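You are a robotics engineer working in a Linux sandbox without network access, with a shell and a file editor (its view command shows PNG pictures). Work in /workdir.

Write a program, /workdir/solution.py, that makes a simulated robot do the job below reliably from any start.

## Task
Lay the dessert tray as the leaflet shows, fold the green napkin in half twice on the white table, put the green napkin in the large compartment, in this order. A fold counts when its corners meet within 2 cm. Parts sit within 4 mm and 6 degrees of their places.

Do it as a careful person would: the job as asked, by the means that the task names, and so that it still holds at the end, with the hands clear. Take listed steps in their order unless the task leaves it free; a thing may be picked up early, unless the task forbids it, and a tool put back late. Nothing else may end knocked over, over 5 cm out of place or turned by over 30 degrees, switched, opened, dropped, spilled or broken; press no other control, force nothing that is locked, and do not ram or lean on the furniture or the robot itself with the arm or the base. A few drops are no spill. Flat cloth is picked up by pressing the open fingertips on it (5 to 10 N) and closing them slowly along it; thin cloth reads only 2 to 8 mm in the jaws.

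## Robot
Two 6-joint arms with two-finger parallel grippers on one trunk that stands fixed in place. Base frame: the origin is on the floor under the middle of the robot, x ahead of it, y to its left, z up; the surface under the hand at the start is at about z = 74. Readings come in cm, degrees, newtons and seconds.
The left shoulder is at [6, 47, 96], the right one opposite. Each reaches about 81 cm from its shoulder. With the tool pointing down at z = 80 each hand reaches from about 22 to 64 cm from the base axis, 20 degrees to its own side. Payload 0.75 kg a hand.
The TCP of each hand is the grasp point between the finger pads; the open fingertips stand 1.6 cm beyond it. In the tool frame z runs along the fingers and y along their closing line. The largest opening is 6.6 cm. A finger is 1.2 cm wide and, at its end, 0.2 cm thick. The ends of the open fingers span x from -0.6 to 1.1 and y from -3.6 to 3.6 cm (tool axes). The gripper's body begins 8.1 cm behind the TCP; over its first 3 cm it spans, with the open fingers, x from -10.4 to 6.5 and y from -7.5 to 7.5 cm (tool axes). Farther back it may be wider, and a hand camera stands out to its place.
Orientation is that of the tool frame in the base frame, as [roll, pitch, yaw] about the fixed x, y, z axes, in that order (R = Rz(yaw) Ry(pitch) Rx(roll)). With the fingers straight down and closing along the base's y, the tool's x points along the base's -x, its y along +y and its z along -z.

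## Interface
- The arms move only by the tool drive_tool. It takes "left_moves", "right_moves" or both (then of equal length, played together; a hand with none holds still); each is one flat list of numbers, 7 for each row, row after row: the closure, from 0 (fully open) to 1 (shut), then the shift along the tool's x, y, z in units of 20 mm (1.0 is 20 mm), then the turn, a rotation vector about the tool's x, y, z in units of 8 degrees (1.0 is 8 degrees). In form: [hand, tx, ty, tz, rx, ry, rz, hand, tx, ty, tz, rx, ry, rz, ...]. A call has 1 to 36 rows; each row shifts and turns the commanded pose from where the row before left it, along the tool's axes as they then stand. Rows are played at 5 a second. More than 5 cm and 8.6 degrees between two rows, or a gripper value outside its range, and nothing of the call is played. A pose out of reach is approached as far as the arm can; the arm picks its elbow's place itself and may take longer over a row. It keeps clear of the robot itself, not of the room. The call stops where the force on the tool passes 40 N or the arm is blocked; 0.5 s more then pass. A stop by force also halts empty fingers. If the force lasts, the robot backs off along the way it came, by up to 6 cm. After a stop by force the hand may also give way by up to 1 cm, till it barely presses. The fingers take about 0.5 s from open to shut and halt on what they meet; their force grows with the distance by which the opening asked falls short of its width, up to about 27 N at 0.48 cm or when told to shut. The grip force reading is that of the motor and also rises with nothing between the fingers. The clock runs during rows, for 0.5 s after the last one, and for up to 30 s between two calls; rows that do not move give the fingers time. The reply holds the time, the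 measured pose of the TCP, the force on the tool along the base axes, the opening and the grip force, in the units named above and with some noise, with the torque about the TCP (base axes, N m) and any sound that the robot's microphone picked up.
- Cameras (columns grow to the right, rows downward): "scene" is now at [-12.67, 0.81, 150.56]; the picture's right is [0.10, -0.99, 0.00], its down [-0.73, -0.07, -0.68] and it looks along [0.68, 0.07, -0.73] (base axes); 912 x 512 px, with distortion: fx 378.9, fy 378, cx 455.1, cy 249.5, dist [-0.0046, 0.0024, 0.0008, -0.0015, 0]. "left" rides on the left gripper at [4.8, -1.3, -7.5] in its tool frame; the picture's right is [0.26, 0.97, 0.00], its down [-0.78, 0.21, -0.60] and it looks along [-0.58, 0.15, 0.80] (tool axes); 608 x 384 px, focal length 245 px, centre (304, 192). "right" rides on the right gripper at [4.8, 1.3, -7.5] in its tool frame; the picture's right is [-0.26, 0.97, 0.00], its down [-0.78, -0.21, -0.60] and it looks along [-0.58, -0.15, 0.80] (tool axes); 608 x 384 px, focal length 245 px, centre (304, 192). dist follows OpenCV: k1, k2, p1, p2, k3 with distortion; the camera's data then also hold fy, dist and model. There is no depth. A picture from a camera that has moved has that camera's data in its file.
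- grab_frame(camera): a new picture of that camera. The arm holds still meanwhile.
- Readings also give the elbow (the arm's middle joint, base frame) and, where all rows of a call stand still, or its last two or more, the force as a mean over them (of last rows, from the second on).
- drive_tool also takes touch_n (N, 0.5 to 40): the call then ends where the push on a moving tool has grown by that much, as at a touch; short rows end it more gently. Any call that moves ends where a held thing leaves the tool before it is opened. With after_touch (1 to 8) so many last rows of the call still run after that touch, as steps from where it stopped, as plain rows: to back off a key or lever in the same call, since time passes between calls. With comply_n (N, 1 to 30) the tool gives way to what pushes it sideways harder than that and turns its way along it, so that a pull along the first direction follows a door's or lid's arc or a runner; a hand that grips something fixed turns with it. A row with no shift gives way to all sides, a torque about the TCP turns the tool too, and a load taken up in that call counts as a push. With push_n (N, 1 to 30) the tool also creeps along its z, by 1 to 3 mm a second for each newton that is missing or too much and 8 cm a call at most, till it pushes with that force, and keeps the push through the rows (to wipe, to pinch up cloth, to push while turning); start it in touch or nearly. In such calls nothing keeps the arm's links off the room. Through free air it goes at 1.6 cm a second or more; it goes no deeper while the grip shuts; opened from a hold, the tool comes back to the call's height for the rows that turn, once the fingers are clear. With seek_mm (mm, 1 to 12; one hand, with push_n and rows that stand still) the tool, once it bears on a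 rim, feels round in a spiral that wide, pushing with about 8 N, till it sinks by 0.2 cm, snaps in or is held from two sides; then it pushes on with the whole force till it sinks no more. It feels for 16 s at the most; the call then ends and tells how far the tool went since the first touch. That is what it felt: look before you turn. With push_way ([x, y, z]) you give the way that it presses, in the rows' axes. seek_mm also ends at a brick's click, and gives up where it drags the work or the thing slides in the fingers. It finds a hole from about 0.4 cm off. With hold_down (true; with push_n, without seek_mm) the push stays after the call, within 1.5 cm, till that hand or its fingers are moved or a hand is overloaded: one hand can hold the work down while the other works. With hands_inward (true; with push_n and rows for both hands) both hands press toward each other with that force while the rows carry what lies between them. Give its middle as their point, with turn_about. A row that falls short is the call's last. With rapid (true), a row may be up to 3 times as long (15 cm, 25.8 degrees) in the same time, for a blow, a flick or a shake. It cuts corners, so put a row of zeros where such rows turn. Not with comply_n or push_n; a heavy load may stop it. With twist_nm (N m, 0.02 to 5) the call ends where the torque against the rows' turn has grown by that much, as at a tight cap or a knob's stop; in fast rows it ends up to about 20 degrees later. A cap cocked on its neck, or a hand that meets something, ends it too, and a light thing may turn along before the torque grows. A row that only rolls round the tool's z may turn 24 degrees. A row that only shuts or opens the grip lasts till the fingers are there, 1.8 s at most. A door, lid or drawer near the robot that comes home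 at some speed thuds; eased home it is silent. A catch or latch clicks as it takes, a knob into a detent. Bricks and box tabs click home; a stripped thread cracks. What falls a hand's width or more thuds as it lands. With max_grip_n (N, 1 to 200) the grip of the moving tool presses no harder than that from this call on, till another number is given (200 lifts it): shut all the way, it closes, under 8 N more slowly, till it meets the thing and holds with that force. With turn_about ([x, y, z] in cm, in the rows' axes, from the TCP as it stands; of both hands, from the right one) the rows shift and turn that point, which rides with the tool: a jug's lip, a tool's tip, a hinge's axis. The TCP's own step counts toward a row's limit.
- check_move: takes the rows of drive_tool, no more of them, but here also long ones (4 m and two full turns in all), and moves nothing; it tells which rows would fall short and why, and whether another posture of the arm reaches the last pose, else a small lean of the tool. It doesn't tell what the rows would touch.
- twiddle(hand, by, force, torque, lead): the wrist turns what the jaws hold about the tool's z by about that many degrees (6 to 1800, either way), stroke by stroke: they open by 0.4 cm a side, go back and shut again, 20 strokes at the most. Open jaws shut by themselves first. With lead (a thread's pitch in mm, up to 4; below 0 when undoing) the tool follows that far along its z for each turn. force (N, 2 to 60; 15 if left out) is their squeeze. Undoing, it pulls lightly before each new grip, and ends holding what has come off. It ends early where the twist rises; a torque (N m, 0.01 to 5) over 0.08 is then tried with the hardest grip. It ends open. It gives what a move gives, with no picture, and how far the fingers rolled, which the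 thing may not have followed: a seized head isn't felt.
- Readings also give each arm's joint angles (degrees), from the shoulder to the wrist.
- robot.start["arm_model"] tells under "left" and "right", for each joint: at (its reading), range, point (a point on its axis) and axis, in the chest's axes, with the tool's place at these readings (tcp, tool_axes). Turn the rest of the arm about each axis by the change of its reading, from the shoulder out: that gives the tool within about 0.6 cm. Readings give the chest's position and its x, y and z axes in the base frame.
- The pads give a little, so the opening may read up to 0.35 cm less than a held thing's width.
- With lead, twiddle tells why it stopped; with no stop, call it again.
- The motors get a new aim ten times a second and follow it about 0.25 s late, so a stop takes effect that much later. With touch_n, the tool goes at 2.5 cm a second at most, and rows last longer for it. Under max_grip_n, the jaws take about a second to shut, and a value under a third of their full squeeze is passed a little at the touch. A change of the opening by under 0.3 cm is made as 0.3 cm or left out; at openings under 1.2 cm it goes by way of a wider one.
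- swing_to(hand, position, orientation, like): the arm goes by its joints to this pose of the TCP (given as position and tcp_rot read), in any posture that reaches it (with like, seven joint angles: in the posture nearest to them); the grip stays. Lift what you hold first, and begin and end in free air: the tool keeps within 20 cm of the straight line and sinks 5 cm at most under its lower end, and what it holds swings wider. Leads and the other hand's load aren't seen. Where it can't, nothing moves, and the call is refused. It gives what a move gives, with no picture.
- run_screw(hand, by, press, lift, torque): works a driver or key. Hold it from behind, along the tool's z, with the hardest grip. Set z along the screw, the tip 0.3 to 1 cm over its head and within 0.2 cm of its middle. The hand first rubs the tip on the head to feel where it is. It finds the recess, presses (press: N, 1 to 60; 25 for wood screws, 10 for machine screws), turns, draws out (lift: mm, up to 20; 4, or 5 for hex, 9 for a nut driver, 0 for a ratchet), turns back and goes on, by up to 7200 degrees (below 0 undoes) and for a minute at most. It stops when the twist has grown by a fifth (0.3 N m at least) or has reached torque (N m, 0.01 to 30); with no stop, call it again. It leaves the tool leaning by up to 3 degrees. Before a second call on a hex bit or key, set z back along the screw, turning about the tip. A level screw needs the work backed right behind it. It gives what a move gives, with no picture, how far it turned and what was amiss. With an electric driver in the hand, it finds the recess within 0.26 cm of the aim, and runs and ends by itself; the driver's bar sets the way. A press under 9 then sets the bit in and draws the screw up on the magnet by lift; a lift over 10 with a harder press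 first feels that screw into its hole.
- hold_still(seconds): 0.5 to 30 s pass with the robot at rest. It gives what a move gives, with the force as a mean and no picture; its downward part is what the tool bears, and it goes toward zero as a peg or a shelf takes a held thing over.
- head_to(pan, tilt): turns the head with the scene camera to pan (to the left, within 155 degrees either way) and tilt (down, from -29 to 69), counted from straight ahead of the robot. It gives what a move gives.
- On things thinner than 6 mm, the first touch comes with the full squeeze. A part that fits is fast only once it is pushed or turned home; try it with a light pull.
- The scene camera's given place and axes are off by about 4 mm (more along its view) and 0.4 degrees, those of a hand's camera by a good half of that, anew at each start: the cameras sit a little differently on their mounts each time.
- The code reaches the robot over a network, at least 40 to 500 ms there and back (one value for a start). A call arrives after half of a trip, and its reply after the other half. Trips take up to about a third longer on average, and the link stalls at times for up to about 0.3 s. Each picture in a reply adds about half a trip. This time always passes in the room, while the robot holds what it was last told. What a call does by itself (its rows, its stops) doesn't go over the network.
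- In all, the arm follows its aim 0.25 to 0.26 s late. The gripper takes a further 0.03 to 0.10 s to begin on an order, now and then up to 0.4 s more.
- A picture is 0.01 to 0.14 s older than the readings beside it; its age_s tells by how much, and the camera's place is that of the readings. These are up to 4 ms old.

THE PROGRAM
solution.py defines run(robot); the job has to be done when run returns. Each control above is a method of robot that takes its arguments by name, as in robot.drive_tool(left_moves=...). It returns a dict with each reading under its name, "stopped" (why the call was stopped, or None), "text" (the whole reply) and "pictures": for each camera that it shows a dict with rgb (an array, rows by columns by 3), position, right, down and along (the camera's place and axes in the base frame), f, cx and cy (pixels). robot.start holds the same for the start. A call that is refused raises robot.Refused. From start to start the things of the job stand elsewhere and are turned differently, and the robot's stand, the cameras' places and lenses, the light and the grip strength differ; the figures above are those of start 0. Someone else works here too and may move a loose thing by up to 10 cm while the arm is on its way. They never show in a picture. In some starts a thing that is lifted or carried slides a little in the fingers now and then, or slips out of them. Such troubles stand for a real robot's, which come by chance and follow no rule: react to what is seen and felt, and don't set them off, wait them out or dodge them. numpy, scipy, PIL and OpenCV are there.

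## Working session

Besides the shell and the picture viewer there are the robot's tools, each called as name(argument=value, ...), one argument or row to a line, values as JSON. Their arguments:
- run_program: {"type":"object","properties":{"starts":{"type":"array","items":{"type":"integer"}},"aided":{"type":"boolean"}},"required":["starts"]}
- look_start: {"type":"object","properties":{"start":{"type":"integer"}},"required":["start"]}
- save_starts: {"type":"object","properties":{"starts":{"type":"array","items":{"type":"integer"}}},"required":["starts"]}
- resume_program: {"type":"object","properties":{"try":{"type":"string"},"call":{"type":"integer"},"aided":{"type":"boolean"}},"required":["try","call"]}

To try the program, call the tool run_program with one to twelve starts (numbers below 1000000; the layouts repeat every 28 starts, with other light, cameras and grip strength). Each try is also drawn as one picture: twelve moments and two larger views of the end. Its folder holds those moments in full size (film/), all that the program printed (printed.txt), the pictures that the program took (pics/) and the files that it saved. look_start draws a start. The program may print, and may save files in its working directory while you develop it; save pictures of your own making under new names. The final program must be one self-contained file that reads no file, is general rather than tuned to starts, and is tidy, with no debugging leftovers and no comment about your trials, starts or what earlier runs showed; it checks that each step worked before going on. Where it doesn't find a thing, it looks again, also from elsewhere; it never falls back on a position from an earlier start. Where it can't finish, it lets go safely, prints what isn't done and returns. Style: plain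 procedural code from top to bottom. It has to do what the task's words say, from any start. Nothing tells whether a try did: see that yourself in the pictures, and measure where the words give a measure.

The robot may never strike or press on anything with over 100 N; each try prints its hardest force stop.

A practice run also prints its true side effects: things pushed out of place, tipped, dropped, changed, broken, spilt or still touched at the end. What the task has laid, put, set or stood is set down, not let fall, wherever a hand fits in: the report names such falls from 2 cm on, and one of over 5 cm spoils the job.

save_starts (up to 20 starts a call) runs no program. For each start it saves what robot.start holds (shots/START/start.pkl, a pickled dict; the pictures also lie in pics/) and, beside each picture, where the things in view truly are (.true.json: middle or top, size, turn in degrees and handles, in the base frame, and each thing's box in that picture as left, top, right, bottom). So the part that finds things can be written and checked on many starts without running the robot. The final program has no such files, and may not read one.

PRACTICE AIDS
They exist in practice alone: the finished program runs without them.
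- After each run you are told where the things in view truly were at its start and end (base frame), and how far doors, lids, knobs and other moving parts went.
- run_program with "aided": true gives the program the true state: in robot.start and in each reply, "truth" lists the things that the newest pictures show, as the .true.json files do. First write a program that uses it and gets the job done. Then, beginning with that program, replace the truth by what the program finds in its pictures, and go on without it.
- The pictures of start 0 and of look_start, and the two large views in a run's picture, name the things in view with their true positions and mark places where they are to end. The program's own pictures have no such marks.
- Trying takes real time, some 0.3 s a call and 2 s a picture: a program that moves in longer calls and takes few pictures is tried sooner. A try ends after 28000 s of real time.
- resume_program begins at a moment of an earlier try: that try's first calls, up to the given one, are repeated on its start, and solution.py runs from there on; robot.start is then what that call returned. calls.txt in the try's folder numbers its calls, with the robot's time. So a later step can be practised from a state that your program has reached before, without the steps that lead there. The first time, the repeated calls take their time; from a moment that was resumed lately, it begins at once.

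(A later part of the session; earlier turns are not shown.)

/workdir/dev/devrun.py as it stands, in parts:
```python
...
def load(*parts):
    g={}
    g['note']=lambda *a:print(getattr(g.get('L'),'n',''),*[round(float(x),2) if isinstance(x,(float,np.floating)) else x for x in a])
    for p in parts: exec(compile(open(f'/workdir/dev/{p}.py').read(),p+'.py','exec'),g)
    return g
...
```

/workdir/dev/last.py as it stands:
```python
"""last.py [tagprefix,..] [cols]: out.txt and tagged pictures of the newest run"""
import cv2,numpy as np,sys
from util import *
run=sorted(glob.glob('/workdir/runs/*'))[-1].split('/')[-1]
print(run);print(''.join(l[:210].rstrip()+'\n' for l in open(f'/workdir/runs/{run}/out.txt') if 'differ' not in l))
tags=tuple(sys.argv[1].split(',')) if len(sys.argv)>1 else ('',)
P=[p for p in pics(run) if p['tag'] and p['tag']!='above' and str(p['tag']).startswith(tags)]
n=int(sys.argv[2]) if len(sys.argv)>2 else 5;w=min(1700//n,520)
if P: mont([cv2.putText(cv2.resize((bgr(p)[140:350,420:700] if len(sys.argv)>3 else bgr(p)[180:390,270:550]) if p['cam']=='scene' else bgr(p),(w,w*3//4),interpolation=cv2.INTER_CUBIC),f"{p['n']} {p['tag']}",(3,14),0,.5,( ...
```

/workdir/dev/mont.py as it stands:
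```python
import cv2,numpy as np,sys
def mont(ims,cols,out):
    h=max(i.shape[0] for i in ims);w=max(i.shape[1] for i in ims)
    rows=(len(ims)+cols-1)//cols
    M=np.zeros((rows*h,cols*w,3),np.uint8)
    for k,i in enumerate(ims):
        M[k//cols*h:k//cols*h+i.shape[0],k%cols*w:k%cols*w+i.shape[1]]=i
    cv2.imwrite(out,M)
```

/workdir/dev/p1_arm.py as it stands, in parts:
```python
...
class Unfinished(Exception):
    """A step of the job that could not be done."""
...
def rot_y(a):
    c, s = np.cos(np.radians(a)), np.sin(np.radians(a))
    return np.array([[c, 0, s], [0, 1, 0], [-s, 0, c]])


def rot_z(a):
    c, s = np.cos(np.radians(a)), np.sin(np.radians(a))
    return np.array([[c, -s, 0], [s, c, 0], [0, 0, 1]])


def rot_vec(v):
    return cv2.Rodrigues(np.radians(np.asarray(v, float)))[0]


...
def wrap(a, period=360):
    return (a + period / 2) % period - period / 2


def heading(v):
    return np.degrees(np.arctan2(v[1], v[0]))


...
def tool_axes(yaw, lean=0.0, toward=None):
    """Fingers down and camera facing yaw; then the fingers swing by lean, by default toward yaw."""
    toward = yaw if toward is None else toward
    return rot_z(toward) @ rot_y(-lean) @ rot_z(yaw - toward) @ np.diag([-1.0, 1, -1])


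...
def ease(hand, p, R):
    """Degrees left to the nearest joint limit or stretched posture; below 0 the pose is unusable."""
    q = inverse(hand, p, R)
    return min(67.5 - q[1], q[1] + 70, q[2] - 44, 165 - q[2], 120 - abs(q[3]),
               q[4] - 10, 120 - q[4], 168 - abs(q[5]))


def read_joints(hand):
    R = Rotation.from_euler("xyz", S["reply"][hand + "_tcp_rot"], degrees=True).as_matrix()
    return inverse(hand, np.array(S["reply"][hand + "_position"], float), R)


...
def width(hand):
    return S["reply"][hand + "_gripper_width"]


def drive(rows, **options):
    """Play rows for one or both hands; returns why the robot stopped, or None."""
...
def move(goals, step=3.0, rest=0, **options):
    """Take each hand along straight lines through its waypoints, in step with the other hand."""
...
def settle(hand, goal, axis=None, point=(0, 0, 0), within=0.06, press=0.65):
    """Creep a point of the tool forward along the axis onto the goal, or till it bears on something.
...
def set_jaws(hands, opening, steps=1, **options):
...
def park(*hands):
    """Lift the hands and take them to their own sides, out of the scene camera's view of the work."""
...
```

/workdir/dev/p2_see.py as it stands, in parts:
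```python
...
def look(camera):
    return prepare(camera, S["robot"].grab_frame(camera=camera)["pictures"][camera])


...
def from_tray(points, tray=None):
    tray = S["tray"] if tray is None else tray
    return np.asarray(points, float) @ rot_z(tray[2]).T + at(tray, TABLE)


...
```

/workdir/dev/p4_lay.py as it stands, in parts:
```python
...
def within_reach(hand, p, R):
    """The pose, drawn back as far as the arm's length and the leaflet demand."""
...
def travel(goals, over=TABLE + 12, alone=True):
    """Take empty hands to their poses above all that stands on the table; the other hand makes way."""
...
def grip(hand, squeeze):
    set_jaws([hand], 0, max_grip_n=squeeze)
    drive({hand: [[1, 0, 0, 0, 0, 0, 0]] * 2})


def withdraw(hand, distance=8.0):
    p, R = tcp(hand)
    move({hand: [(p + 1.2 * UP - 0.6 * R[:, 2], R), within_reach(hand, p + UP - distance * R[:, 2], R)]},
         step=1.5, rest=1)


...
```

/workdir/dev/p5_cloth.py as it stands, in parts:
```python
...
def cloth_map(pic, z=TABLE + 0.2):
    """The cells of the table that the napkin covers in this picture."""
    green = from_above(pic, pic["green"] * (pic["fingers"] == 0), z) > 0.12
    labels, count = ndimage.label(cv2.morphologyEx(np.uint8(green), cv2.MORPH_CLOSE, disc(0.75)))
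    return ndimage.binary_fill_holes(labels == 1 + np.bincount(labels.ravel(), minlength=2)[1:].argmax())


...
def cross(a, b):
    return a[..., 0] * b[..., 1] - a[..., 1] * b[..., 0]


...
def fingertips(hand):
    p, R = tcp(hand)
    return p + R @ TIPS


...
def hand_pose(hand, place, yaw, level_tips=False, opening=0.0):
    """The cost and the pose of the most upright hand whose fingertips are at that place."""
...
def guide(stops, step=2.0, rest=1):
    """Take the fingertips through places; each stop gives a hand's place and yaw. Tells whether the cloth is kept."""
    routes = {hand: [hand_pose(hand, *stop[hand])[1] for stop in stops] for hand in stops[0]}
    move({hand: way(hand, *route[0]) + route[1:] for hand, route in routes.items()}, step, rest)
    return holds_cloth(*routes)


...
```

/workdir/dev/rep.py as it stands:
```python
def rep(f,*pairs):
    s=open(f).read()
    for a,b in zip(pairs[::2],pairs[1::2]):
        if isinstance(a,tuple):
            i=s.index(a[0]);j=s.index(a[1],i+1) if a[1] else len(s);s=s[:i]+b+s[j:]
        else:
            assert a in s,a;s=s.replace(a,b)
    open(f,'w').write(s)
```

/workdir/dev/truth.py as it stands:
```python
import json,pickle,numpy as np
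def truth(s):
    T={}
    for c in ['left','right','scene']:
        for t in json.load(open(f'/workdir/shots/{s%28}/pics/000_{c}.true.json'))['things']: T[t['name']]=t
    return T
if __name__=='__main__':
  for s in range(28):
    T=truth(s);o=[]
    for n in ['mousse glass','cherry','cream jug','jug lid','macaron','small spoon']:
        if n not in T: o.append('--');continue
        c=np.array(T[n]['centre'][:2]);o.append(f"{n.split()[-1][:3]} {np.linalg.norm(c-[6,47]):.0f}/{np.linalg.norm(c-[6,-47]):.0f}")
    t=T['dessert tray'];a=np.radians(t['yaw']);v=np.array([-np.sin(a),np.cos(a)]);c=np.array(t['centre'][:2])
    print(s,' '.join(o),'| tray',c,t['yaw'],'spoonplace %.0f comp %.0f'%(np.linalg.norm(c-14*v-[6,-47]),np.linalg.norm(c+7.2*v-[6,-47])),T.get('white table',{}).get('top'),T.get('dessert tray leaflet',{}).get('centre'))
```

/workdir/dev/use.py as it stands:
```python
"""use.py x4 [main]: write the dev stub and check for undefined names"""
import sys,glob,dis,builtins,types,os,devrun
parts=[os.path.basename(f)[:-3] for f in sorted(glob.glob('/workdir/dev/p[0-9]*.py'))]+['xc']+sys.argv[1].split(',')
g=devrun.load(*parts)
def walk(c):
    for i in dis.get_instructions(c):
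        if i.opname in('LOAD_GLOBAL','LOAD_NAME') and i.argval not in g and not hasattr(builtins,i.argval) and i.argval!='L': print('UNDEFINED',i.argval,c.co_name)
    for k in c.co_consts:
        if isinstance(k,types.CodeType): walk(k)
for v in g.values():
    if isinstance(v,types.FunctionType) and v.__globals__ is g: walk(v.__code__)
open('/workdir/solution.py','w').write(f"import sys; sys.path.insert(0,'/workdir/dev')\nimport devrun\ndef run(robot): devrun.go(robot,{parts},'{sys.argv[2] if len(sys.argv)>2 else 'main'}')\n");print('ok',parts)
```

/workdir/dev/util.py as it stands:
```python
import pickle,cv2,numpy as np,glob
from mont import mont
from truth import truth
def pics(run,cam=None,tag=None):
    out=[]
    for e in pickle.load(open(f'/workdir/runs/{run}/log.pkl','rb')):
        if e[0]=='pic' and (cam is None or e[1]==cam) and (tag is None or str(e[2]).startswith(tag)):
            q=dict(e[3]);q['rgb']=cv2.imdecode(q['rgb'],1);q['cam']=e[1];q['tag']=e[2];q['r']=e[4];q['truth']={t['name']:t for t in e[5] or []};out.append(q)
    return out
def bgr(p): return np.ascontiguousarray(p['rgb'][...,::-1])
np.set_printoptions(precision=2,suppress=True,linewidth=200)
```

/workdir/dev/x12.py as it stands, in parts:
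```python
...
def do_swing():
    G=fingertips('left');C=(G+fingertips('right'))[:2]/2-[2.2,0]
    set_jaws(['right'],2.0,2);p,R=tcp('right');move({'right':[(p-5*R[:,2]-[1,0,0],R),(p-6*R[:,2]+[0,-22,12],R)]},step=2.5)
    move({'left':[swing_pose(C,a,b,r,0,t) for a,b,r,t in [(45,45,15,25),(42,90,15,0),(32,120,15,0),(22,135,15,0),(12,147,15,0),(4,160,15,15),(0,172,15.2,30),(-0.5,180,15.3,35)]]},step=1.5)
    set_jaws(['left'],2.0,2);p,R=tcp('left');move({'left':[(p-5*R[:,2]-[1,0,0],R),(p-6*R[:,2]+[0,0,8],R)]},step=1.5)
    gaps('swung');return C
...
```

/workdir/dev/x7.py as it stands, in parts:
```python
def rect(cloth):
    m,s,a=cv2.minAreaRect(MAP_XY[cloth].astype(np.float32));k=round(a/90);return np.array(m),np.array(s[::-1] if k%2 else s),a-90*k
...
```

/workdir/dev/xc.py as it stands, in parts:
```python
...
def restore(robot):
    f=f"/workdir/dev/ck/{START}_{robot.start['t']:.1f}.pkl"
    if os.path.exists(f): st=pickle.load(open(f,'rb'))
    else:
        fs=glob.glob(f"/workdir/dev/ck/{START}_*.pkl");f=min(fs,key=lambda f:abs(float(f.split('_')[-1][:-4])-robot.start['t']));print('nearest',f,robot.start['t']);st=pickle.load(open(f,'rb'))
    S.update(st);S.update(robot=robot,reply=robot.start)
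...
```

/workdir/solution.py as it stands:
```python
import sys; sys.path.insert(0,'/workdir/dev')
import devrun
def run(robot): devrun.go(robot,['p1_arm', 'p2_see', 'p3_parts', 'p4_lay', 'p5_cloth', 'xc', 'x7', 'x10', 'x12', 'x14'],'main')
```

```bash
cd /workdir/dev; tail -3 ../runs/012_start4/calls.txt; cat > x14.py <<'E'
def tow(hand,yaw0,h0,stops,L_=13):
    guide([{hand:(at(np.array(A)+(L_-max(0,z-2)*0.55)*rot_z(h)[:2,0],TABLE+z),yaw0+h-h0)} for A,h,z in stops],1.2,1)
def gather(hand,edge,inward,side,bite=4,depth=0.5,opening=6.6,n=10):
    w=rot_z(inward)[:,0];pin=at(edge,TABLE)+bite*w
    c,(p,R)=hand_pose(hand,pin-opening/2*w,inward+side,True,OPENING)
    S['closure'][hand]=1-opening/OPENING
    travel({hand:within_reach(hand,p+5*UP,R)})
    move({hand:[(p+0.8*UP,R)]},step=1.5,rest=1);f0=S['reply'][hand+'_force'][2]
    move({hand:[(p-depth*UP,R)]},step=0.5,rest=1);f1=S['reply'][hand+'_force'][2]
    drive({hand:[np.r_[c,opening/2/n*w@R/2,0,0,0] for c in np.linspace(S['closure'][hand],1,n+1)[1:]]+[[1,0,0,0,0,0,0]]});S['closure'][hand]=1
    note('GATHER',c,'lean',int(np.degrees(np.arcsin(-R[2,0]))),'f',f1-f0,'tips',fingertips(hand)-pin,'w',width(hand),read_joints(hand)[5])
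    return inward+side
def drop(hand,h):
    set_jaws([hand],3,2);p,R=tcp(hand);d=rot_z(h)[:,0];move({hand:[(p+2.5*d+UP,R),(p+3*d+6*UP,R)]},step=1.2);park(hand)
def main0(robot):
    restore(robot);do_swing()
    m,s,a=rect(cloth_map(look('scene')));note(m,s,a)
    e=m+[0,s[1]/2];yaw=gather('left',e,-90,-90);kk('g','left')
    A=e-[0,17];S['relief']=S['relief']*0+TABLE
    tow('left',yaw,90,[(A,90,1),(A,75,1),(A+[4,15],75,1)]+[(A+[4,15],h,1) for h in range(90,286,15)]);kk('u','left');drop('left',285);kk('turned')
    m,s,a=rect(cloth_map(look('scene')));note(m,s,a);h=270+a
    e=m+s[1]/2*rot_z(h)[:2,0];yaw=gather('right',e,h-180,-90);A=e-17*rot_z(h)[:2,0];goal=from_tray(COMPARTMENT)[:2]
    d=heading(goal+[0,18]-A)%360
    tow('right',yaw,h,[(A,h,1),(A,d,1),(A,d,5),(A,d,9)]);kk('up');kk('up','right')
    tow('right',yaw,h,[(goal+[0,18],275,9)]);kk('in')
    tow('right',yaw,h,[(goal+[0,8.5],268,6),(goal+[0,7.5],268,3)]);kk('there')
    set_jaws(['right'],4,3);p,R=tcp('right');move({'right':[(p+6*UP,R)]},step=1.2);park('right');kk('end')
def main4(robot):
    log=pickle.load(open('/workdir/runs/012_start4/log.pkl','rb'));S.update(pickle.loads([e for e in log if e[0]=='pic'][-1][3]['S']));S.update(robot=robot,reply=robot.start)
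    def state(tag):
        L.tag='s'+tag;look('scene');T=L.truth;t=T[TRAY]
        note(tag,t['centre'],t['yaw'],'want',S['tray'],[((np.array(T[n]['centre'])-t['centre'])[:2]@rot_z(t['yaw'])[:2,:2]).round(1).tolist() for n in PARTS],[wrap(T[n]['yaw']-t['yaw']) for n in(JUG,SPOON)],width('right'),S['reply']['right_torque'])
    state('a');local=np.array([10.9,3.0,0.9+TIP])
    side=max((90,-90),key=lambda s:min(ease('right',from_tray(local),tool_axes(S['tray'][2]+s+d)) for d in(0,-90)))
    pose=lambda t:(from_tray(local,t),tool_axes(t[2]+side))
    p,R=pose(S['tray']);travel({'right':(p+6*UP,R)});set_jaws(['right'],3.5)
    move({"right": [(p + 0.8 * UP, R)]}, step=1.0, rest=1);settle("right", p, within=0.2);grip("right", 200)
    for tag,d in(('b',[-3,-5,0]),('c',[0,0,-45]),('d',[0,0,-45]),('e',[3,5,90])):
        move({'right':[pose(S['tray']+np.array(d)*k/6) for k in range(1,7)]},step=0.6,rest=1);S['tray']=S['tray']+d;state(tag)
    set_jaws(['right'],3.5);withdraw('right');state('f')
def main(robot): globals()[f'main{START}'](robot)
E
python use.py x7,x10,x12,x14
python - <<'E'
from rep import rep
rep('/workdir/dev/last.py',"run=sorted(glob.glob('/workdir/runs/*'))[-1].split('/')[-1]","import os;run=os.environ.get('R') or sorted(glob.glob('/workdir/runs/*'))[-1].split('/')[-1]","'a.png'","os.environ.get('O','a.png')")
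E
```

```text
463 628.4 s grab_frame
464 633.2 s drive_tool
465 633.4 s grab_frame
ok ['p1_arm', 'p2_see', 'p3_parts', 'p4_lay', 'p5_cloth', 'xc', 'x7', 'x10', 'x12', 'x14']
```

resume_program(
  try="032_start0",
  call=113,
  aided=true,
)

```text
start 0: the program ran to its end; ended at 443 s after 39 calls; force stops 0; side effects: none; picture: runs/041_start0/film.png
truly, at the start (base frame, cm): dessert tray middle [49.9, -26.4, 75.0], turned -95.0 degrees; mousse glass middle [43.3, 8.3, 77.2], turned 62.0 degrees; cherry middle [34.7, 3.6, 75.0], turned -52.0 degrees; cream jug middle [46.9, -6.0, 76.5], turned -125.0 degrees; jug lid middle [55.7, -5.9, 75.3], turned -72.0 degrees; macaron middle [55.5, 1.4, 75.0], turned -144.0 degrees; small spoon middle [28.4, 12.0, 74.5], turned 133.0 degrees; green napkin middle [46.1, 29.7, 76.3], its own corners [[51.5, 28.7, 74.1], [48.9, 20.3, 74.1], [41.5, 24.0, 74.1], [47.7, 41.0, 74.1]], 21% lying open; white table top [52.5, 10.0, 74.0], turned -90.0 degrees; large compartment top [57.1, -27.1, 74.5], turned -95.0 degrees; dessert tray leaflet middle [71.9, 15.4, 87.3], turned -86.0 degrees
truly, at the end (base frame, cm): dessert tray middle [49.9, -26.4, 75.0], turned -95.0 degrees; mousse glass middle [60.5, 80.9, 77.2], turned 132.0 degrees; cherry middle [47.5, 82.1, 75.0], turned 45.0 degrees; cream jug middle [41.4, -26.3, 77.5], turned -143.0 degrees; jug lid middle [36.8, -16.5, 75.9], turned -68.0 degrees; macaron middle [42.3, 82.2, 75.0], turned -58.0 degrees; small spoon middle [36.8, 79.2, 74.5], turned -120.0 degrees; green napkin middle [56.9, -24.9, 75.0], its own corners [[49.3, -16.5, 74.7], [49.1, -16.2, 74.8], [49.5, -15.9, 74.8], [48.3, -20.5, 75.2]], 28% lying open; white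 table top [52.5, 10.0, 74.0], turned -90.0 degrees; large compartment top [57.1, -27.1, 74.5], turned -95.0 degrees
truly, parts that move: light switch rocker turns from -7 (shut) to 7 (open) degrees: 7 at the start, 7 to 7 on the way, 7 at the end
```

resume_program(
  try="012_start4",
  call=464,
  aided=true,
)

```text
start 4: the program ran to its end; ended at 670 s after 20 calls; force stops 0; side effects: none; picture: runs/042_start4/film.png
truly, at the start (base frame, cm): dessert tray middle [52.4, -30.1, 75.0], turned 178.0 degrees; mousse glass middle [46.7, 3.4, 77.2], turned 30.0 degrees; cherry middle [56.5, 7.9, 75.0], turned -48.0 degrees; cream jug middle [63.8, -3.2, 76.5], turned -75.0 degrees; jug lid middle [65.8, 10.7, 75.3], turned -36.0 degrees; macaron middle [37.2, 9.6, 75.0], turned 84.0 degrees; small spoon middle [38.9, -1.7, 74.5], turned -95.0 degrees; green napkin middle [58.4, 29.5, 76.5], its own corners [[62.8, 28.7, 74.0], [59.6, 20.1, 74.7], [55.7, 26.5, 78.6], [56.0, 42.4, 74.1]], 18% lying open; white table top [62.5, 10.0, 74.0], turned -90.0 degrees; large compartment top [52.1, -37.4, 74.5], turned 178.0 degrees
truly, at the end (base frame, cm): dessert tray middle [52.2, -36.7, 75.0], turned 144.0 degrees; mousse glass middle [62.9, -33.9, 77.8], turned -36.0 degrees; cherry middle [62.7, -33.9, 81.1], turned -52.0 degrees; cream jug middle [56.7, -29.5, 77.1], turned 143.0 degrees; jug lid middle [56.6, -29.5, 80.1], turned -41.0 degrees; macaron middle [51.2, -25.5, 75.6], turned -41.0 degrees; small spoon middle [60.9, -24.5, 75.1], turned 143.0 degrees; green napkin middle [58.4, 29.5, 76.5], its own corners [[62.8, 28.7, 74.0], [59.6, 20.1, 74.7], [55.7, 26.5, 78.6], [56.0, 42.4, 74.1]], 18% lying open;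 white table top [62.5, 10.0, 74.0], turned -90.0 degrees; large compartment top [47.9, -42.6, 74.5], turned 144.0 degrees
```

```bash
cd /workdir/dev; cat ../runs/042_start4/out.txt | cut -c1-260; R=041_start0 python last.py s 5
```

```text
1 a [52.4, -30.1, 75.0] 178.0 want [ 52.92 -29.64 178.61] [[-6.9, -8.5], [-6.9, -8.5], [0.6, -8.5], [0.6, -8.5], [7.5, -8.4], [0.1, -14.9]] [-1.0, -1.0] 6.6 [-0.24, -0.21, -0.05]
11 b [49.4, -35.0, 75.0] 179.0 want [ 49.92 -34.64 178.61] [[-7.0, -8.6], [-6.9, -8.6], [0.5, -8.5], [0.5, -8.5], [7.3, -8.5], [0.1, -15.0]] [-1.0, -1.0] 0.47 [-0.09, 0.42, 0.13]
13 c [50.9, -31.4, 75.0] 155.0 want [ 49.92 -34.64 133.61] [[-6.8, -8.7], [-6.7, -8.6], [0.8, -8.5], [0.8, -8.5], [7.6, -8.4], [0.4, -15.0]] [0.0, 0.0] 0.96 [0.0, -0.24, 0.54]
15 d [54.7, -32.4, 75.0] 118.0 want [ 49.92 -34.64  88.61] [[-6.9, -8.5], [-6.8, -8.5], [0.6, -8.5], [0.6, -8.4], [7.4, -8.5], [0.2, -14.9]] [-1.0, -1.0] 1.22 [0.16, -0.52, 0.67]
17 e [52.2, -36.7, 75.0] 144.0 want [ 52.92 -29.64 178.61] [[-7.0, -8.6], [-6.8, -8.4], [0.5, -8.5], [0.6, -8.5], [7.4, -8.5], [0.1, -15.0]] [-1.0, -1.0] 1.22 [0.29, -0.25, -0.62]
  SHORT 18 main>main4>set_jaws>drive right hand : row 1 (row 1: the arm can't take that pose from this posture; short by 0.0 cm and 4.0 degrees)
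20 f [52.2, -36.7, 75.0] 144.0 want [ 52.92 -29.64 178.61] [[-7.0, -8.6], [-6.8, -8.4], [0.6, -8.5], [0.7, -8.4], [7.4, -8.5], [0.1, -15.0]] [-1.0, -1.0] 3.54 [0.14, -0.36, -0.01]
real 75
041_start0
9 swung open 0.27 top 76.1 [[49.6, -4.2, 74.1], [50.0, -4.6, 74.2], [49.7, -5.1, 74.2], [50.7, -3.8, 74.5]] w 1.98 1.98 real 121
9 GAPS swung [0.6 0.6 1.7 1.2 0.9 1.1]
10 CHECKPOINT swung 364.1
11 [41.5   3.75] [16.5 17. ] 0.0
15 GATHER 0.4 lean -10 f 5.7 tips [0.71 0.35 0.11] w 0.24 121.37
16 g K [49.9 -5.5 74.2] [[-0.4, 0.2], [0.1, -0.2], [-0.3, -0.6], [0.6, 0.7]] gap 1.59 open 0.25 1.98
19 u K [37.8  8.3 74.2] [[0.3, 0.3], [-0.1, 0.4], [0.1, 1.0], [-0.2, -1.6]] gap 2.63 open 0.24 1.98
23 turned K [37.7  8.3 74.2] [[0.3, 0.4], [-0.1, 0.6], [0.1, 1.1], [-0.3, -2.2]] gap 3.34 open 0.27 1.98
24 [47.07  2.92] [17.27 17.82] 14.38
28 GATHER 1.47 lean 20 f 3.1 tips [ 0.56 -0.11 -0.01] w 0.18 45.95
30 up K [38.   8.9 74.2] [[0.1, 0.7], [-0.4, 0.8], [-0.2, 1.3], [0.4, -2.9]] gap 4.25 open 0.21 0.18
31 up K [38.   8.8 74.2] [[0.1, 0.8], [-0.4, 0.8], [-0.2, 1.3], [0.4, -2.8]] gap 4.15 open 0.21 0.18
33 in K [48.6 -8.5 74.2] [[0.2, 0.7], [-0.1, 1.0], [0.3, 1.3], [-0.4, -3.0]] gap 4.37 open 0.21 0.18
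35 there K [ 49.1 -17.3  74.8] [[0.2, 0.8], [0.0, 1.1], [0.4, 1.4], [-0.7, -3.2]] gap 4.74 open 0.26 0.18
39 end K [ 49.  -17.3  74.9] [[0.2, 0.8], [0.1, 1.1], [0.5, 1.4], [-0.8, -3.2]] gap 4.77 open 0.28 3.96
real 449
```

View /workdir/dev/a.png

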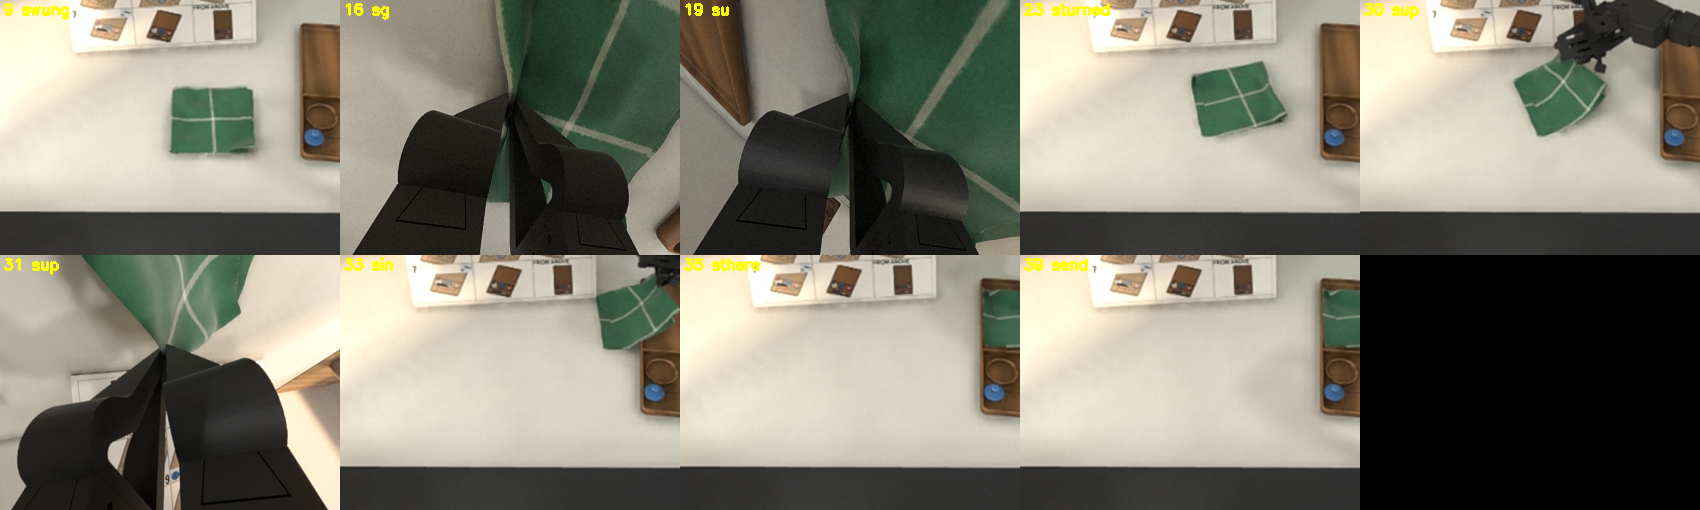

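```bash
cd /workdir/dev; cat > x15.py <<'E'
def gather3(hand,edge,inward,bite=4,depth=0.5,roll=0,opening=6.6,tag=''):
    w=rot_z(inward)[:,0];pin=at(edge,TABLE)+bite*w
    c,(p,R)=hand_pose(hand,pin-opening/2*w,inward-90,True,OPENING)
    tip=TIPS-[0,opening/2*np.sign(w@R[:,1]),0];o=p+R@tip
    R=rot_vec(roll*np.cross(w,UP))@R;p=o-R@tip
    S['closure'][hand]=1-opening/OPENING
    travel({hand:within_reach(hand,p+4*UP,R)},over=TABLE+6,alone=False)
    move({hand:[(p+0.8*UP,R)]},step=1.5,rest=1);f0=S['reply'][hand+'_force'][2]
    move({hand:[(p-depth*UP,R)]},step=0.5,rest=1)
    d=w*np.cos(np.radians(roll))-UP*np.sin(np.radians(roll));out=[]
    for gap in (4.2,3.2,2.2,1.3,0):
        c0,c1=S['closure'][hand],1-gap/OPENING
        drive({hand:[np.r_[c,(c1-c0)*OPENING/6*d@R/2,0,0,0] for c in np.linspace(c0,c1,4)[1:]]});S['closure'][hand]=c1
        L.tag='s'+tag;look(hand);L.tag='';P,Q=tcp(hand)
        out.append([width(hand),round(S['reply'][hand+'_force'][2]-f0),*((fingertips(hand)-pin)[[0,2]]+[width(hand)/2,0]).round(2).tolist(),round(np.degrees(Q[2,1])*np.sign(w@R[:,1]),1)])
    note('G',bite,depth,roll,np.array(out).T.tolist())
def main(robot):
    restore(robot);do_swing()
    m,s,a=rect(cloth_map(look('scene')));note(m,s,a)
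    e=m-[s[0]/2,0]
    for k,(bite,depth,roll,dy) in enumerate([(4.5,1.0,0,0),(3.5,1.0,0,1),(5.5,1.0,0,-1)]):
        gather3('right',e+[0,dy],0,bite,depth,roll,tag=str(k))
        p,R=tcp('right');move({'right':[(p+[0,0,5],R)]},step=1.5);kk(f'{k}','right')
        move({'right':[(p+[-1,0,1.5],R)]},step=1.5);set_jaws(['right'],3,2);move({'right':[(p+[-3.5,0,2.5],R),(p+[-4,0,6],R)]},step=1.5)
E
python use.py x7,x10,x12,x15
```

```text
ok ['p1_arm', 'p2_see', 'p3_parts', 'p4_lay', 'p5_cloth', 'xc', 'x7', 'x10', 'x12', 'x15']
```

resume_program(
  try="032_start0",
  call=113,
  aided=true,
)

```text
start 0: the program ran to its end; ended at 455 s after 65 calls; force stops 0; side effects: none; picture: runs/043_start0/film.png
truly, at the start (base frame, cm): dessert tray middle [49.9, -26.4, 75.0], turned -95.0 degrees; mousse glass middle [43.3, 8.3, 77.2], turned 62.0 degrees; cherry middle [34.7, 3.6, 75.0], turned -52.0 degrees; cream jug middle [46.9, -6.0, 76.5], turned -125.0 degrees; jug lid middle [55.7, -5.9, 75.3], turned -72.0 degrees; macaron middle [55.5, 1.4, 75.0], turned -144.0 degrees; small spoon middle [28.4, 12.0, 74.5], turned 133.0 degrees; green napkin middle [46.1, 29.7, 76.3], its own corners [[51.5, 28.7, 74.1], [48.9, 20.3, 74.1], [41.5, 24.0, 74.1], [47.7, 41.0, 74.1]], 21% lying open; white table top [52.5, 10.0, 74.0], turned -90.0 degrees; large compartment top [57.1, -27.1, 74.5], turned -95.0 degrees; dessert tray leaflet middle [71.9, 15.4, 87.3], turned -86.0 degrees
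truly, at the end (base frame, cm): dessert tray middle [49.9, -26.4, 75.0], turned -95.0 degrees; mousse glass middle [60.5, 80.9, 77.2], turned 132.0 degrees; cherry middle [47.5, 82.1, 75.0], turned 45.0 degrees; cream jug middle [41.4, -26.3, 77.5], turned -143.0 degrees; jug lid middle [36.8, -16.5, 75.9], turned -68.0 degrees; macaron middle [42.3, 82.2, 75.0], turned -58.0 degrees; small spoon middle [36.8, 79.2, 74.5], turned -120.0 degrees; green napkin middle [41.7, 5.5, 74.5], its own corners [[49.2, -2.3, 74.1], [49.2, -2.7, 74.2], [48.9, -3.0, 74.2], [49.6, -1.6, 74.6]], 25% lying open; white table top [52.5, 10.0, 74.0], turned -90.0 degrees; dessert tray leaflet middle [71.9, 15.4, 87.3], turned -86.0 degrees
```

```bash
cd /workdir/dev; tail -7 ../runs/043_start0/out.txt | cut -c1-250; cat > cl.py <<'E'
from util import *
import sys
run=sorted(glob.glob('/workdir/runs/*'))[-1].split('/')[-1]
mont([cv2.resize(bgr(p)[20:280,130:450],(288,234)) for p in pics(run,'right','s')],int(sys.argv[1]),'a.png')
E
python cl.py 6
```

```text
  STOP 39 go>main>gather3>drive stopped in row 3 (right hand): the held thing left the tool; the commanded pose is now the measured one
42 G 3.5 1.0 0 [[4.14, 3.27, 2.28, 1.14, 1.08], [4.0, 4.0, 4.0, -3.0, -3.0], [-0.12, -0.1, -0.03, -0.14, 0.32], [-0.02, -0.03, -0.01, -0.01, 0.24], [0.3, 0.5, 0.4, 0.4, 0.8]]
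44 1 K [48.6 -3.5 74.3] [[-0.3, 0.2], [-0.1, -0.2], [-0.3, -0.6], [0.7, 0.7]] gap 1.69 open 0.25 1.08
  STOP 57 go>main>gather3>drive stopped in row 3 (right hand): the held thing left the tool; the commanded pose is now the measured one
60 G 5.5 1.0 0 [[4.17, 3.03, 2.01, 1.32, 0.42], [4.0, 4.0, 6.0, -3.0, -1.0], [0.05, -0.12, -0.1, 0.1, 0.18], [-0.01, -0.03, -0.01, 0.06, 0.63], [0.2, 0.2, 0.3, 0.4, 0.6]]
62 2 K [49.3 -2.4 74.2] [[-0.0, 0.1], [-0.0, -0.3], [-0.3, -0.6], [0.4, 0.7]] gap 1.51 open 0.21 0.42
real 350
```

View /workdir/dev/a.png

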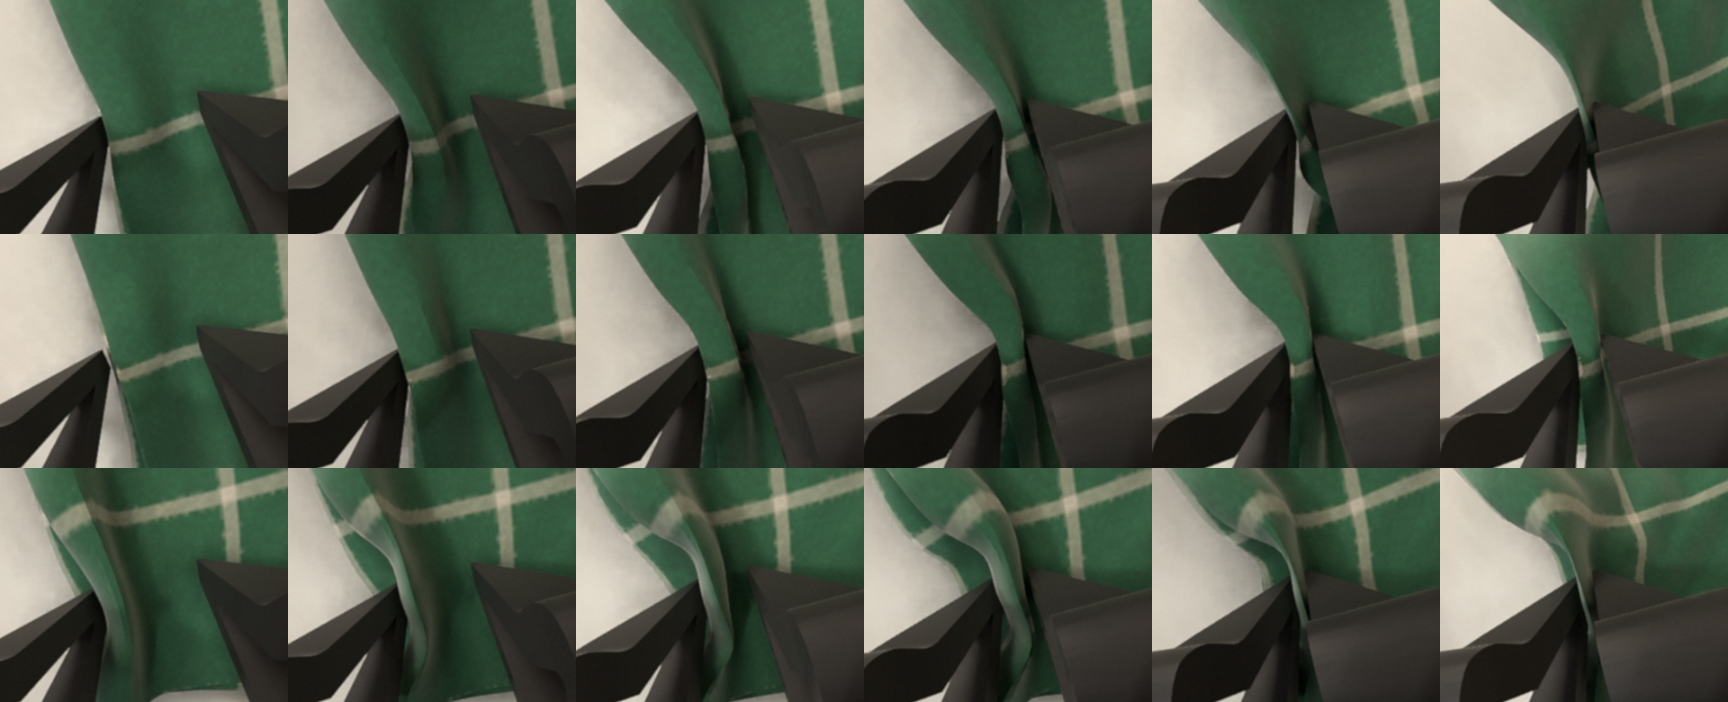

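```bash
cd /workdir/dev; grep -E "^2[0-9]|STOP" ../runs/043_start0/out.txt | cut -c1-250; python - <<'E'
import pickle,glob
for r in('037_start0','038_start0','039_start0','040_start0','041_start0'):
    for e in pickle.load(open(f'/workdir/runs/{r}/log.pkl','rb')):
        if e[0]=='drive_tool' and e[2].split('>')[-2].startswith('gather'):
            print(r,e[4],e[3]['stopped'],e[3]['right_gripper_width'],e[3]['right_grip_force'],e[3]['right_force'])
for e in pickle.load(open(f'/workdir/runs/043_start0/log.pkl','rb')):
    if e[0]=='drive_tool' and 17<e[4]<46: print(e[4],e[3]['right_gripper_width'],e[3]['right_grip_force'],end=' | ')
E
```

```text
  STOP 21 go>main>gather3>drive stopped in row 3 (right hand): the held thing left the tool; the commanded pose is now the measured one
24 G 4.5 1.0 0 [[4.23, 3.3, 2.16, 1.32, 0.78], [7.0, 5.0, 6.0, -3.0, -1.0], [-0.21, -0.25, -0.31, -0.44, -0.19], [-0.04, -0.04, -0.02, -0.02, 0.39], [0.8, 0.6, 0.4, 0.4, 0.6]]
26 0 K [50.  -3.3 74.3] [[-0.5, 0.1], [-0.2, -0.2], [-0.2, -0.7], [0.8, 0.8]] gap 1.79 open 0.21 0.42
  STOP 39 go>main>gather3>drive stopped in row 3 (right hand): the held thing left the tool; the commanded pose is now the measured one
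  STOP 57 go>main>gather3>drive stopped in row 3 (right hand): the held thing left the tool; the commanded pose is now the measured one
037_start0 15 None 0.66 8.8 [-12.0, -14.3, 8.5]
038_start0 15 None 0.63 5.9 [-12.0, -14.7, 5.8]
039_start0 15 None 0.21 26.9 [-12.5, -16.1, 5.9]
040_start0 15 None 0.24 27.1 [-10.8, -14.1, 6.9]
040_start0 24 None 0.33 26.9 [-10.9, -15.5, 7.0]
040_start0 33 None 0.24 17.2 [-8.9, -14.8, 10.0]
040_start0 42 None 0.27 13.1 [-8.7, -14.6, 8.8]
040_start0 51 None 0.27 26.7 [-13.6, -16.5, 7.3]
040_start0 61 None 0.18 19.8 [-6.8, -12.0, 9.9]
040_start0 70 None 0.21 26.5 [-7.3, -13.7, 11.0]
041_start0 15 None 1.98 0.1 [-1.7, 1.3, 0.8]
041_start0 28 None 0.18 27.2 [-12.9, -19.0, 6.2]
19 2.16 0.1 | 21 1.32 0.0 | 23 0.78 13.1 | 25 0.42 26.8 | 27 0.42 26.9 | 28 3.03 0.1 | 29 3.03 0.0 | 30 6.6 0.2 | 31 6.6 0.1 | 32 6.57 0.1 | 33 4.14 0.1 | 35 3.27 0.0 | 37 2.28 0.1 | 39 1.14 23.4 | 41 1.08 26.6 | 43 1.08 27.1 | 45 1.08 26.7 | 
```

```bash
cd /workdir/dev; cat > x15.py <<'E'
def gather(hand,edge,inward,side=-90,depth=1.0,n=12):
    w=rot_z(inward)[:,0]
    for bite in(4.6,5.3,4.2,5.0,5.6):
        pin=at(edge,TABLE)+bite*w
        c,(p,R)=hand_pose(hand,pin-OPENING/2*w,inward+side,True,OPENING)
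        S['closure'][hand]=0.0
        travel({hand:within_reach(hand,p+3*UP,R)},over=TABLE+(12 if bite==4.6 else 4))
        move({hand:[(p+0.8*UP,R)]},step=1.5);f0=S['reply'][hand+'_force'][2]
        move({hand:[(p-depth*UP,R)]},step=0.5,rest=1);f1=S['reply'][hand+'_force'][2]
        drive({hand:[np.r_[c,OPENING/2/n*w@R/2,0,0,0] for c in np.linspace(0,1,n+1)[1:]]+[[1,0,0,0,0,0,0]]*3});S['closure'][hand]=1
        note('GATHER',bite,'lean',int(np.degrees(np.arcsin(-R[2,0]))),'f',f1-f0,'tips',fingertips(hand)-pin,'w',width(hand),S['reply'][hand+'_grip_force'])
        if 0.35<width(hand)<0.8: return inward+side
        drive({hand:[np.r_[c,-OPENING/2/4*w@R/2,0,0,0] for c in(0.75,0.5,0.25,0)]});S['closure'][hand]=0.0
    raise Unfinished('gather')
def main(robot):
    restore(robot);do_swing()
    m,s,a=rect(cloth_map(look('scene')));note(m,s,a)
    pin=m-[s[0]/2-4.5,0];yaw=gather('right',m-[s[0]/2,0],0)
    def go(stops,rest=1):
        P=[]
        for dx,z,roll in stops:
            R=rot_y(-roll)@tool_axes(yaw,-25);P.append((at(pin+[dx,0],TABLE+z)-R@TIPS,R))
        move({'right':P},1.2,rest)
    R=tool_axes(-90,50);travel({'left':(np.array([42,30,90.]),R)},alone=False);set_jaws(['left'],6.6)
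    go([(0,1,0),(0.5,5,0),(2.5,9,10)]);kk('9','left')
    go([(5,12,30)]);kk('12','left')
    go([(7,15,40),(7,20,40)],3);kk('20','left');kk('20','right')
    go([(7,15,40),(4,12,30),(0,9,10)]);kk('d9','left')
    go([(-2.5,5,0),(-4.5,1.5,0)]);kk('d1','left')
    set_jaws(['right'],4,3);p,R=tcp('right');move({'right':[(p+6*UP,R)]},step=1.2);park('right');kk('end','left')
E
python use.py x7,x10,x12,x15
```

```text
ok ['p1_arm', 'p2_see', 'p3_parts', 'p4_lay', 'p5_cloth', 'xc', 'x7', 'x10', 'x12', 'x15']
```

resume_program(
  try="032_start0",
  call=113,
  aided=true,
)

```text
start 0: the program ran to its end; ended at 428 s after 36 calls; force stops 0; side effects: dt napkin is still touched; picture: runs/044_start0/film.png
truly, at the start (base frame, cm): dessert tray middle [49.9, -26.4, 75.0], turned -95.0 degrees; mousse glass middle [43.3, 8.3, 77.2], turned 62.0 degrees; cherry middle [34.7, 3.6, 75.0], turned -52.0 degrees; cream jug middle [46.9, -6.0, 76.5], turned -125.0 degrees; jug lid middle [55.7, -5.9, 75.3], turned -72.0 degrees; macaron middle [55.5, 1.4, 75.0], turned -144.0 degrees; small spoon middle [28.4, 12.0, 74.5], turned 133.0 degrees; green napkin middle [46.1, 29.7, 76.3], its own corners [[51.5, 28.7, 74.1], [48.9, 20.3, 74.1], [41.5, 24.0, 74.1], [47.7, 41.0, 74.1]], 21% lying open; white table top [52.5, 10.0, 74.0], turned -90.0 degrees; large compartment top [57.1, -27.1, 74.5], turned -95.0 degrees; dessert tray leaflet middle [71.9, 15.4, 87.3], turned -86.0 degrees
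truly, at the end (base frame, cm): dessert tray middle [49.9, -26.4, 75.0], turned -95.0 degrees; mousse glass middle [60.5, 80.9, 77.2], turned 132.0 degrees; cherry middle [47.5, 82.1, 75.0], turned 45.0 degrees; cream jug middle [41.4, -26.3, 77.5], turned -143.0 degrees; jug lid middle [36.8, -16.5, 75.9], turned -68.0 degrees; macaron middle [42.3, 82.2, 75.0], turned -58.0 degrees; small spoon middle [36.8, 79.2, 74.5], turned -120.0 degrees; green napkin middle [48.0, 4.0, 74.4], its own corners [[55.6, -3.6, 74.1], [56.0, -3.9, 74.2], [55.8, -4.2, 74.2], [55.7, -3.2, 74.7]], 26% lying open; white table top [52.5, 10.0, 74.0], turned -90.0 degrees; dessert tray leaflet middle [71.9, 15.4, 87.3], turned -86.0 degrees
   ~~~~~~^^^^^^^^^^^^^^^^^^^^^^^^
  File "x15.py", line 14, in gather
    raise Unfinished('gather')
Unfinished: gather
```

```bash
cd /workdir/dev; grep -E "GATHER|STOP" ../runs/044_start0/out.txt | cut -c1-250; ls ../runs/044_start0/film
```

```text
15 GATHER 4.6 lean -20 f 6.5 tips [-0.29  0.79  0.01] w 1.11 27.1
20 GATHER 5.3 lean -20 f 3.7 tips [0.01 0.86 0.27] w 0.24 26.9
25 GATHER 4.2 lean -20 f 4.1 tips [-0.08  0.59 -0.09] w 0.27 5.3
30 GATHER 5.0 lean -20 f 3.5 tips [-0.27  0.69 -0.09] w 0.0 21.0
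35 GATHER 5.6 lean -20 f 3.3 tips [ 0.03  0.58 -0.07] w 0.0 18.0
00_329s.png
01_348s.png
02_348s.png
03_362s.png
04_362s.png
05_364s.png
06_364s.png
07_385s.png
08_385s.png
09_407s.png
10_407s.png
11_428s.png
```

```bash
cd /workdir/dev; python - <<'E'
from rep import rep
rep('x15.py',"        pin=at(edge,TABLE)+bite*w\n","        park(hand);m,s,a=rect(cloth_map(look('scene')));edge=m-[s[0]/2,0];pin=at(edge,TABLE)+bite*w;note(m,s,a)\n",
"(12 if bite==4.6 else 4)","12","depth=1.0","depth=0.8",
"        drive({hand:[np.r_[c,-OPENING/2/4*w@R/2,0,0,0] for c in(0.75,0.5,0.25,0)]});S['closure'][hand]=0.0",
"        move({hand:[(tcp(hand)[0]+1.3*UP-0.5*w,R)]},step=1);drive({hand:[np.r_[c,-OPENING/2/4*w@R/2,0,0,0] for c in(0.75,0.5,0.25,0)]});S['closure'][hand]=0.0",
"    pin=m-[s[0]/2-4.5,0];yaw=gather('right',m-[s[0]/2,0],0)","    yaw=gather('right',m-[s[0]/2,0],0);pin=fingertips('right')[:2]")
E
python use.py x7,x10,x12,x15
```

```text
ok ['p1_arm', 'p2_see', 'p3_parts', 'p4_lay', 'p5_cloth', 'xc', 'x7', 'x10', 'x12', 'x15']
```

resume_program(
  try="032_start0",
  call=113,
  aided=true,
)

```text
start 0: the program ran to its end; ended at 463 s after 49 calls; force stops 0; side effects: none; picture: runs/045_start0/film.png
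truly, at the start (base frame, cm): dessert tray middle [49.9, -26.4, 75.0], turned -95.0 degrees; mousse glass middle [43.3, 8.3, 77.2], turned 62.0 degrees; cherry middle [34.7, 3.6, 75.0], turned -52.0 degrees; cream jug middle [46.9, -6.0, 76.5], turned -125.0 degrees; jug lid middle [55.7, -5.9, 75.3], turned -72.0 degrees; macaron middle [55.5, 1.4, 75.0], turned -144.0 degrees; small spoon middle [28.4, 12.0, 74.5], turned 133.0 degrees; green napkin middle [46.1, 29.7, 76.3], its own corners [[51.5, 28.7, 74.1], [48.9, 20.3, 74.1], [41.5, 24.0, 74.1], [47.7, 41.0, 74.1]], 21% lying open; white table top [52.5, 10.0, 74.0], turned -90.0 degrees; large compartment top [57.1, -27.1, 74.5], turned -95.0 degrees; dessert tray leaflet middle [71.9, 15.4, 87.3], turned -86.0 degrees
truly, at the end (base frame, cm): dessert tray middle [49.9, -26.4, 75.0], turned -95.0 degrees; mousse glass middle [60.5, 80.9, 77.2], turned 132.0 degrees; cherry middle [47.5, 82.1, 75.0], turned 45.0 degrees; cream jug middle [41.4, -26.3, 77.5], turned -143.0 degrees; jug lid middle [36.8, -16.5, 75.9], turned -68.0 degrees; macaron middle [42.3, 82.2, 75.0], turned -58.0 degrees; small spoon middle [36.8, 79.2, 74.5], turned -120.0 degrees; green napkin middle [40.1, 4.8, 75.2], its own corners [[44.3, -2.0, 74.1], [46.1, -0.9, 74.4], [46.5, -4.6, 74.1], [47.2, -3.0, 74.2]], 23% lying open; white table top [52.5, 10.0, 74.0], turned -90.0 degrees; large compartment top [57.1, -27.1, 74.5], turned -95.0 degrees; dessert tray leaflet middle [71.9, 15.4, 87.3], turned -86.0 degrees
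```

```bash
cd /workdir/dev; python last.py s9,s1,s2,sd,send 4 | tail -17
```

```text
10 CHECKPOINT swung 363.5
11 [41.62  3.75] [16.75 17.  ] 0.0
12 [41.62  3.75] [16.75 17.  ] 0.0
16 GATHER 4.6 lean -20 f 5.2 tips [-0.39  0.64  0.01] w 1.08 24.9
20 [42.59  3.88] [16.23 17.29] 3.3
24 GATHER 5.3 lean -20 f 4.9 tips [-0.26  0.9   0.37] w 0.33 26.8
28 [42.62  4.5 ] [16.25 17.  ] 0.0
32 GATHER 4.2 lean -20 f 5.0 tips [-0.33  0.66  0.01] w 0.48 4.7
36 9 K [50.6 -4.  74.2] [[-0.2, 0.1], [0.2, -0.2], [-0.0, -0.5], [0.2, 0.6]] gap 1.16 open 0.18 0.24
38 12 K [49.8 -3.3 74.2] [[-0.0, 0.0], [0.2, -0.4], [0.1, -0.6], [-0.2, 0.9]] gap 1.58 open 0.13 0.24
40 20 K [46.5 -0.6 79.4] [[-1.0, -0.0], [-0.0, 0.4], [-0.9, -0.7], [2.0, 0.4]] gap 4.2 open 0.09 0.24
41 20 K [46.6 -0.6 79.4] [[-1.0, -0.0], [-0.1, 0.4], [-0.9, -0.7], [2.0, 0.4]] gap 4.13 open 0.09 0.24
43 d9 K [47.2 -1.8 74.1] [[-1.3, 0.5], [0.4, 1.8], [-0.1, -2.2], [1.0, -0.0]] gap 3.93 open 0.16 0.24
45 d1 K [46.  -2.4 74.2] [[-1.7, 0.5], [0.1, 1.6], [0.4, -1.8], [1.0, -0.2]] gap 3.33 open 0.21 0.24
49 end K [46.  -2.6 74.2] [[-1.7, 0.6], [0.1, 1.7], [0.5, -2.0], [1.2, -0.4]] gap 3.73 open 0.23 4.05
real 374
```

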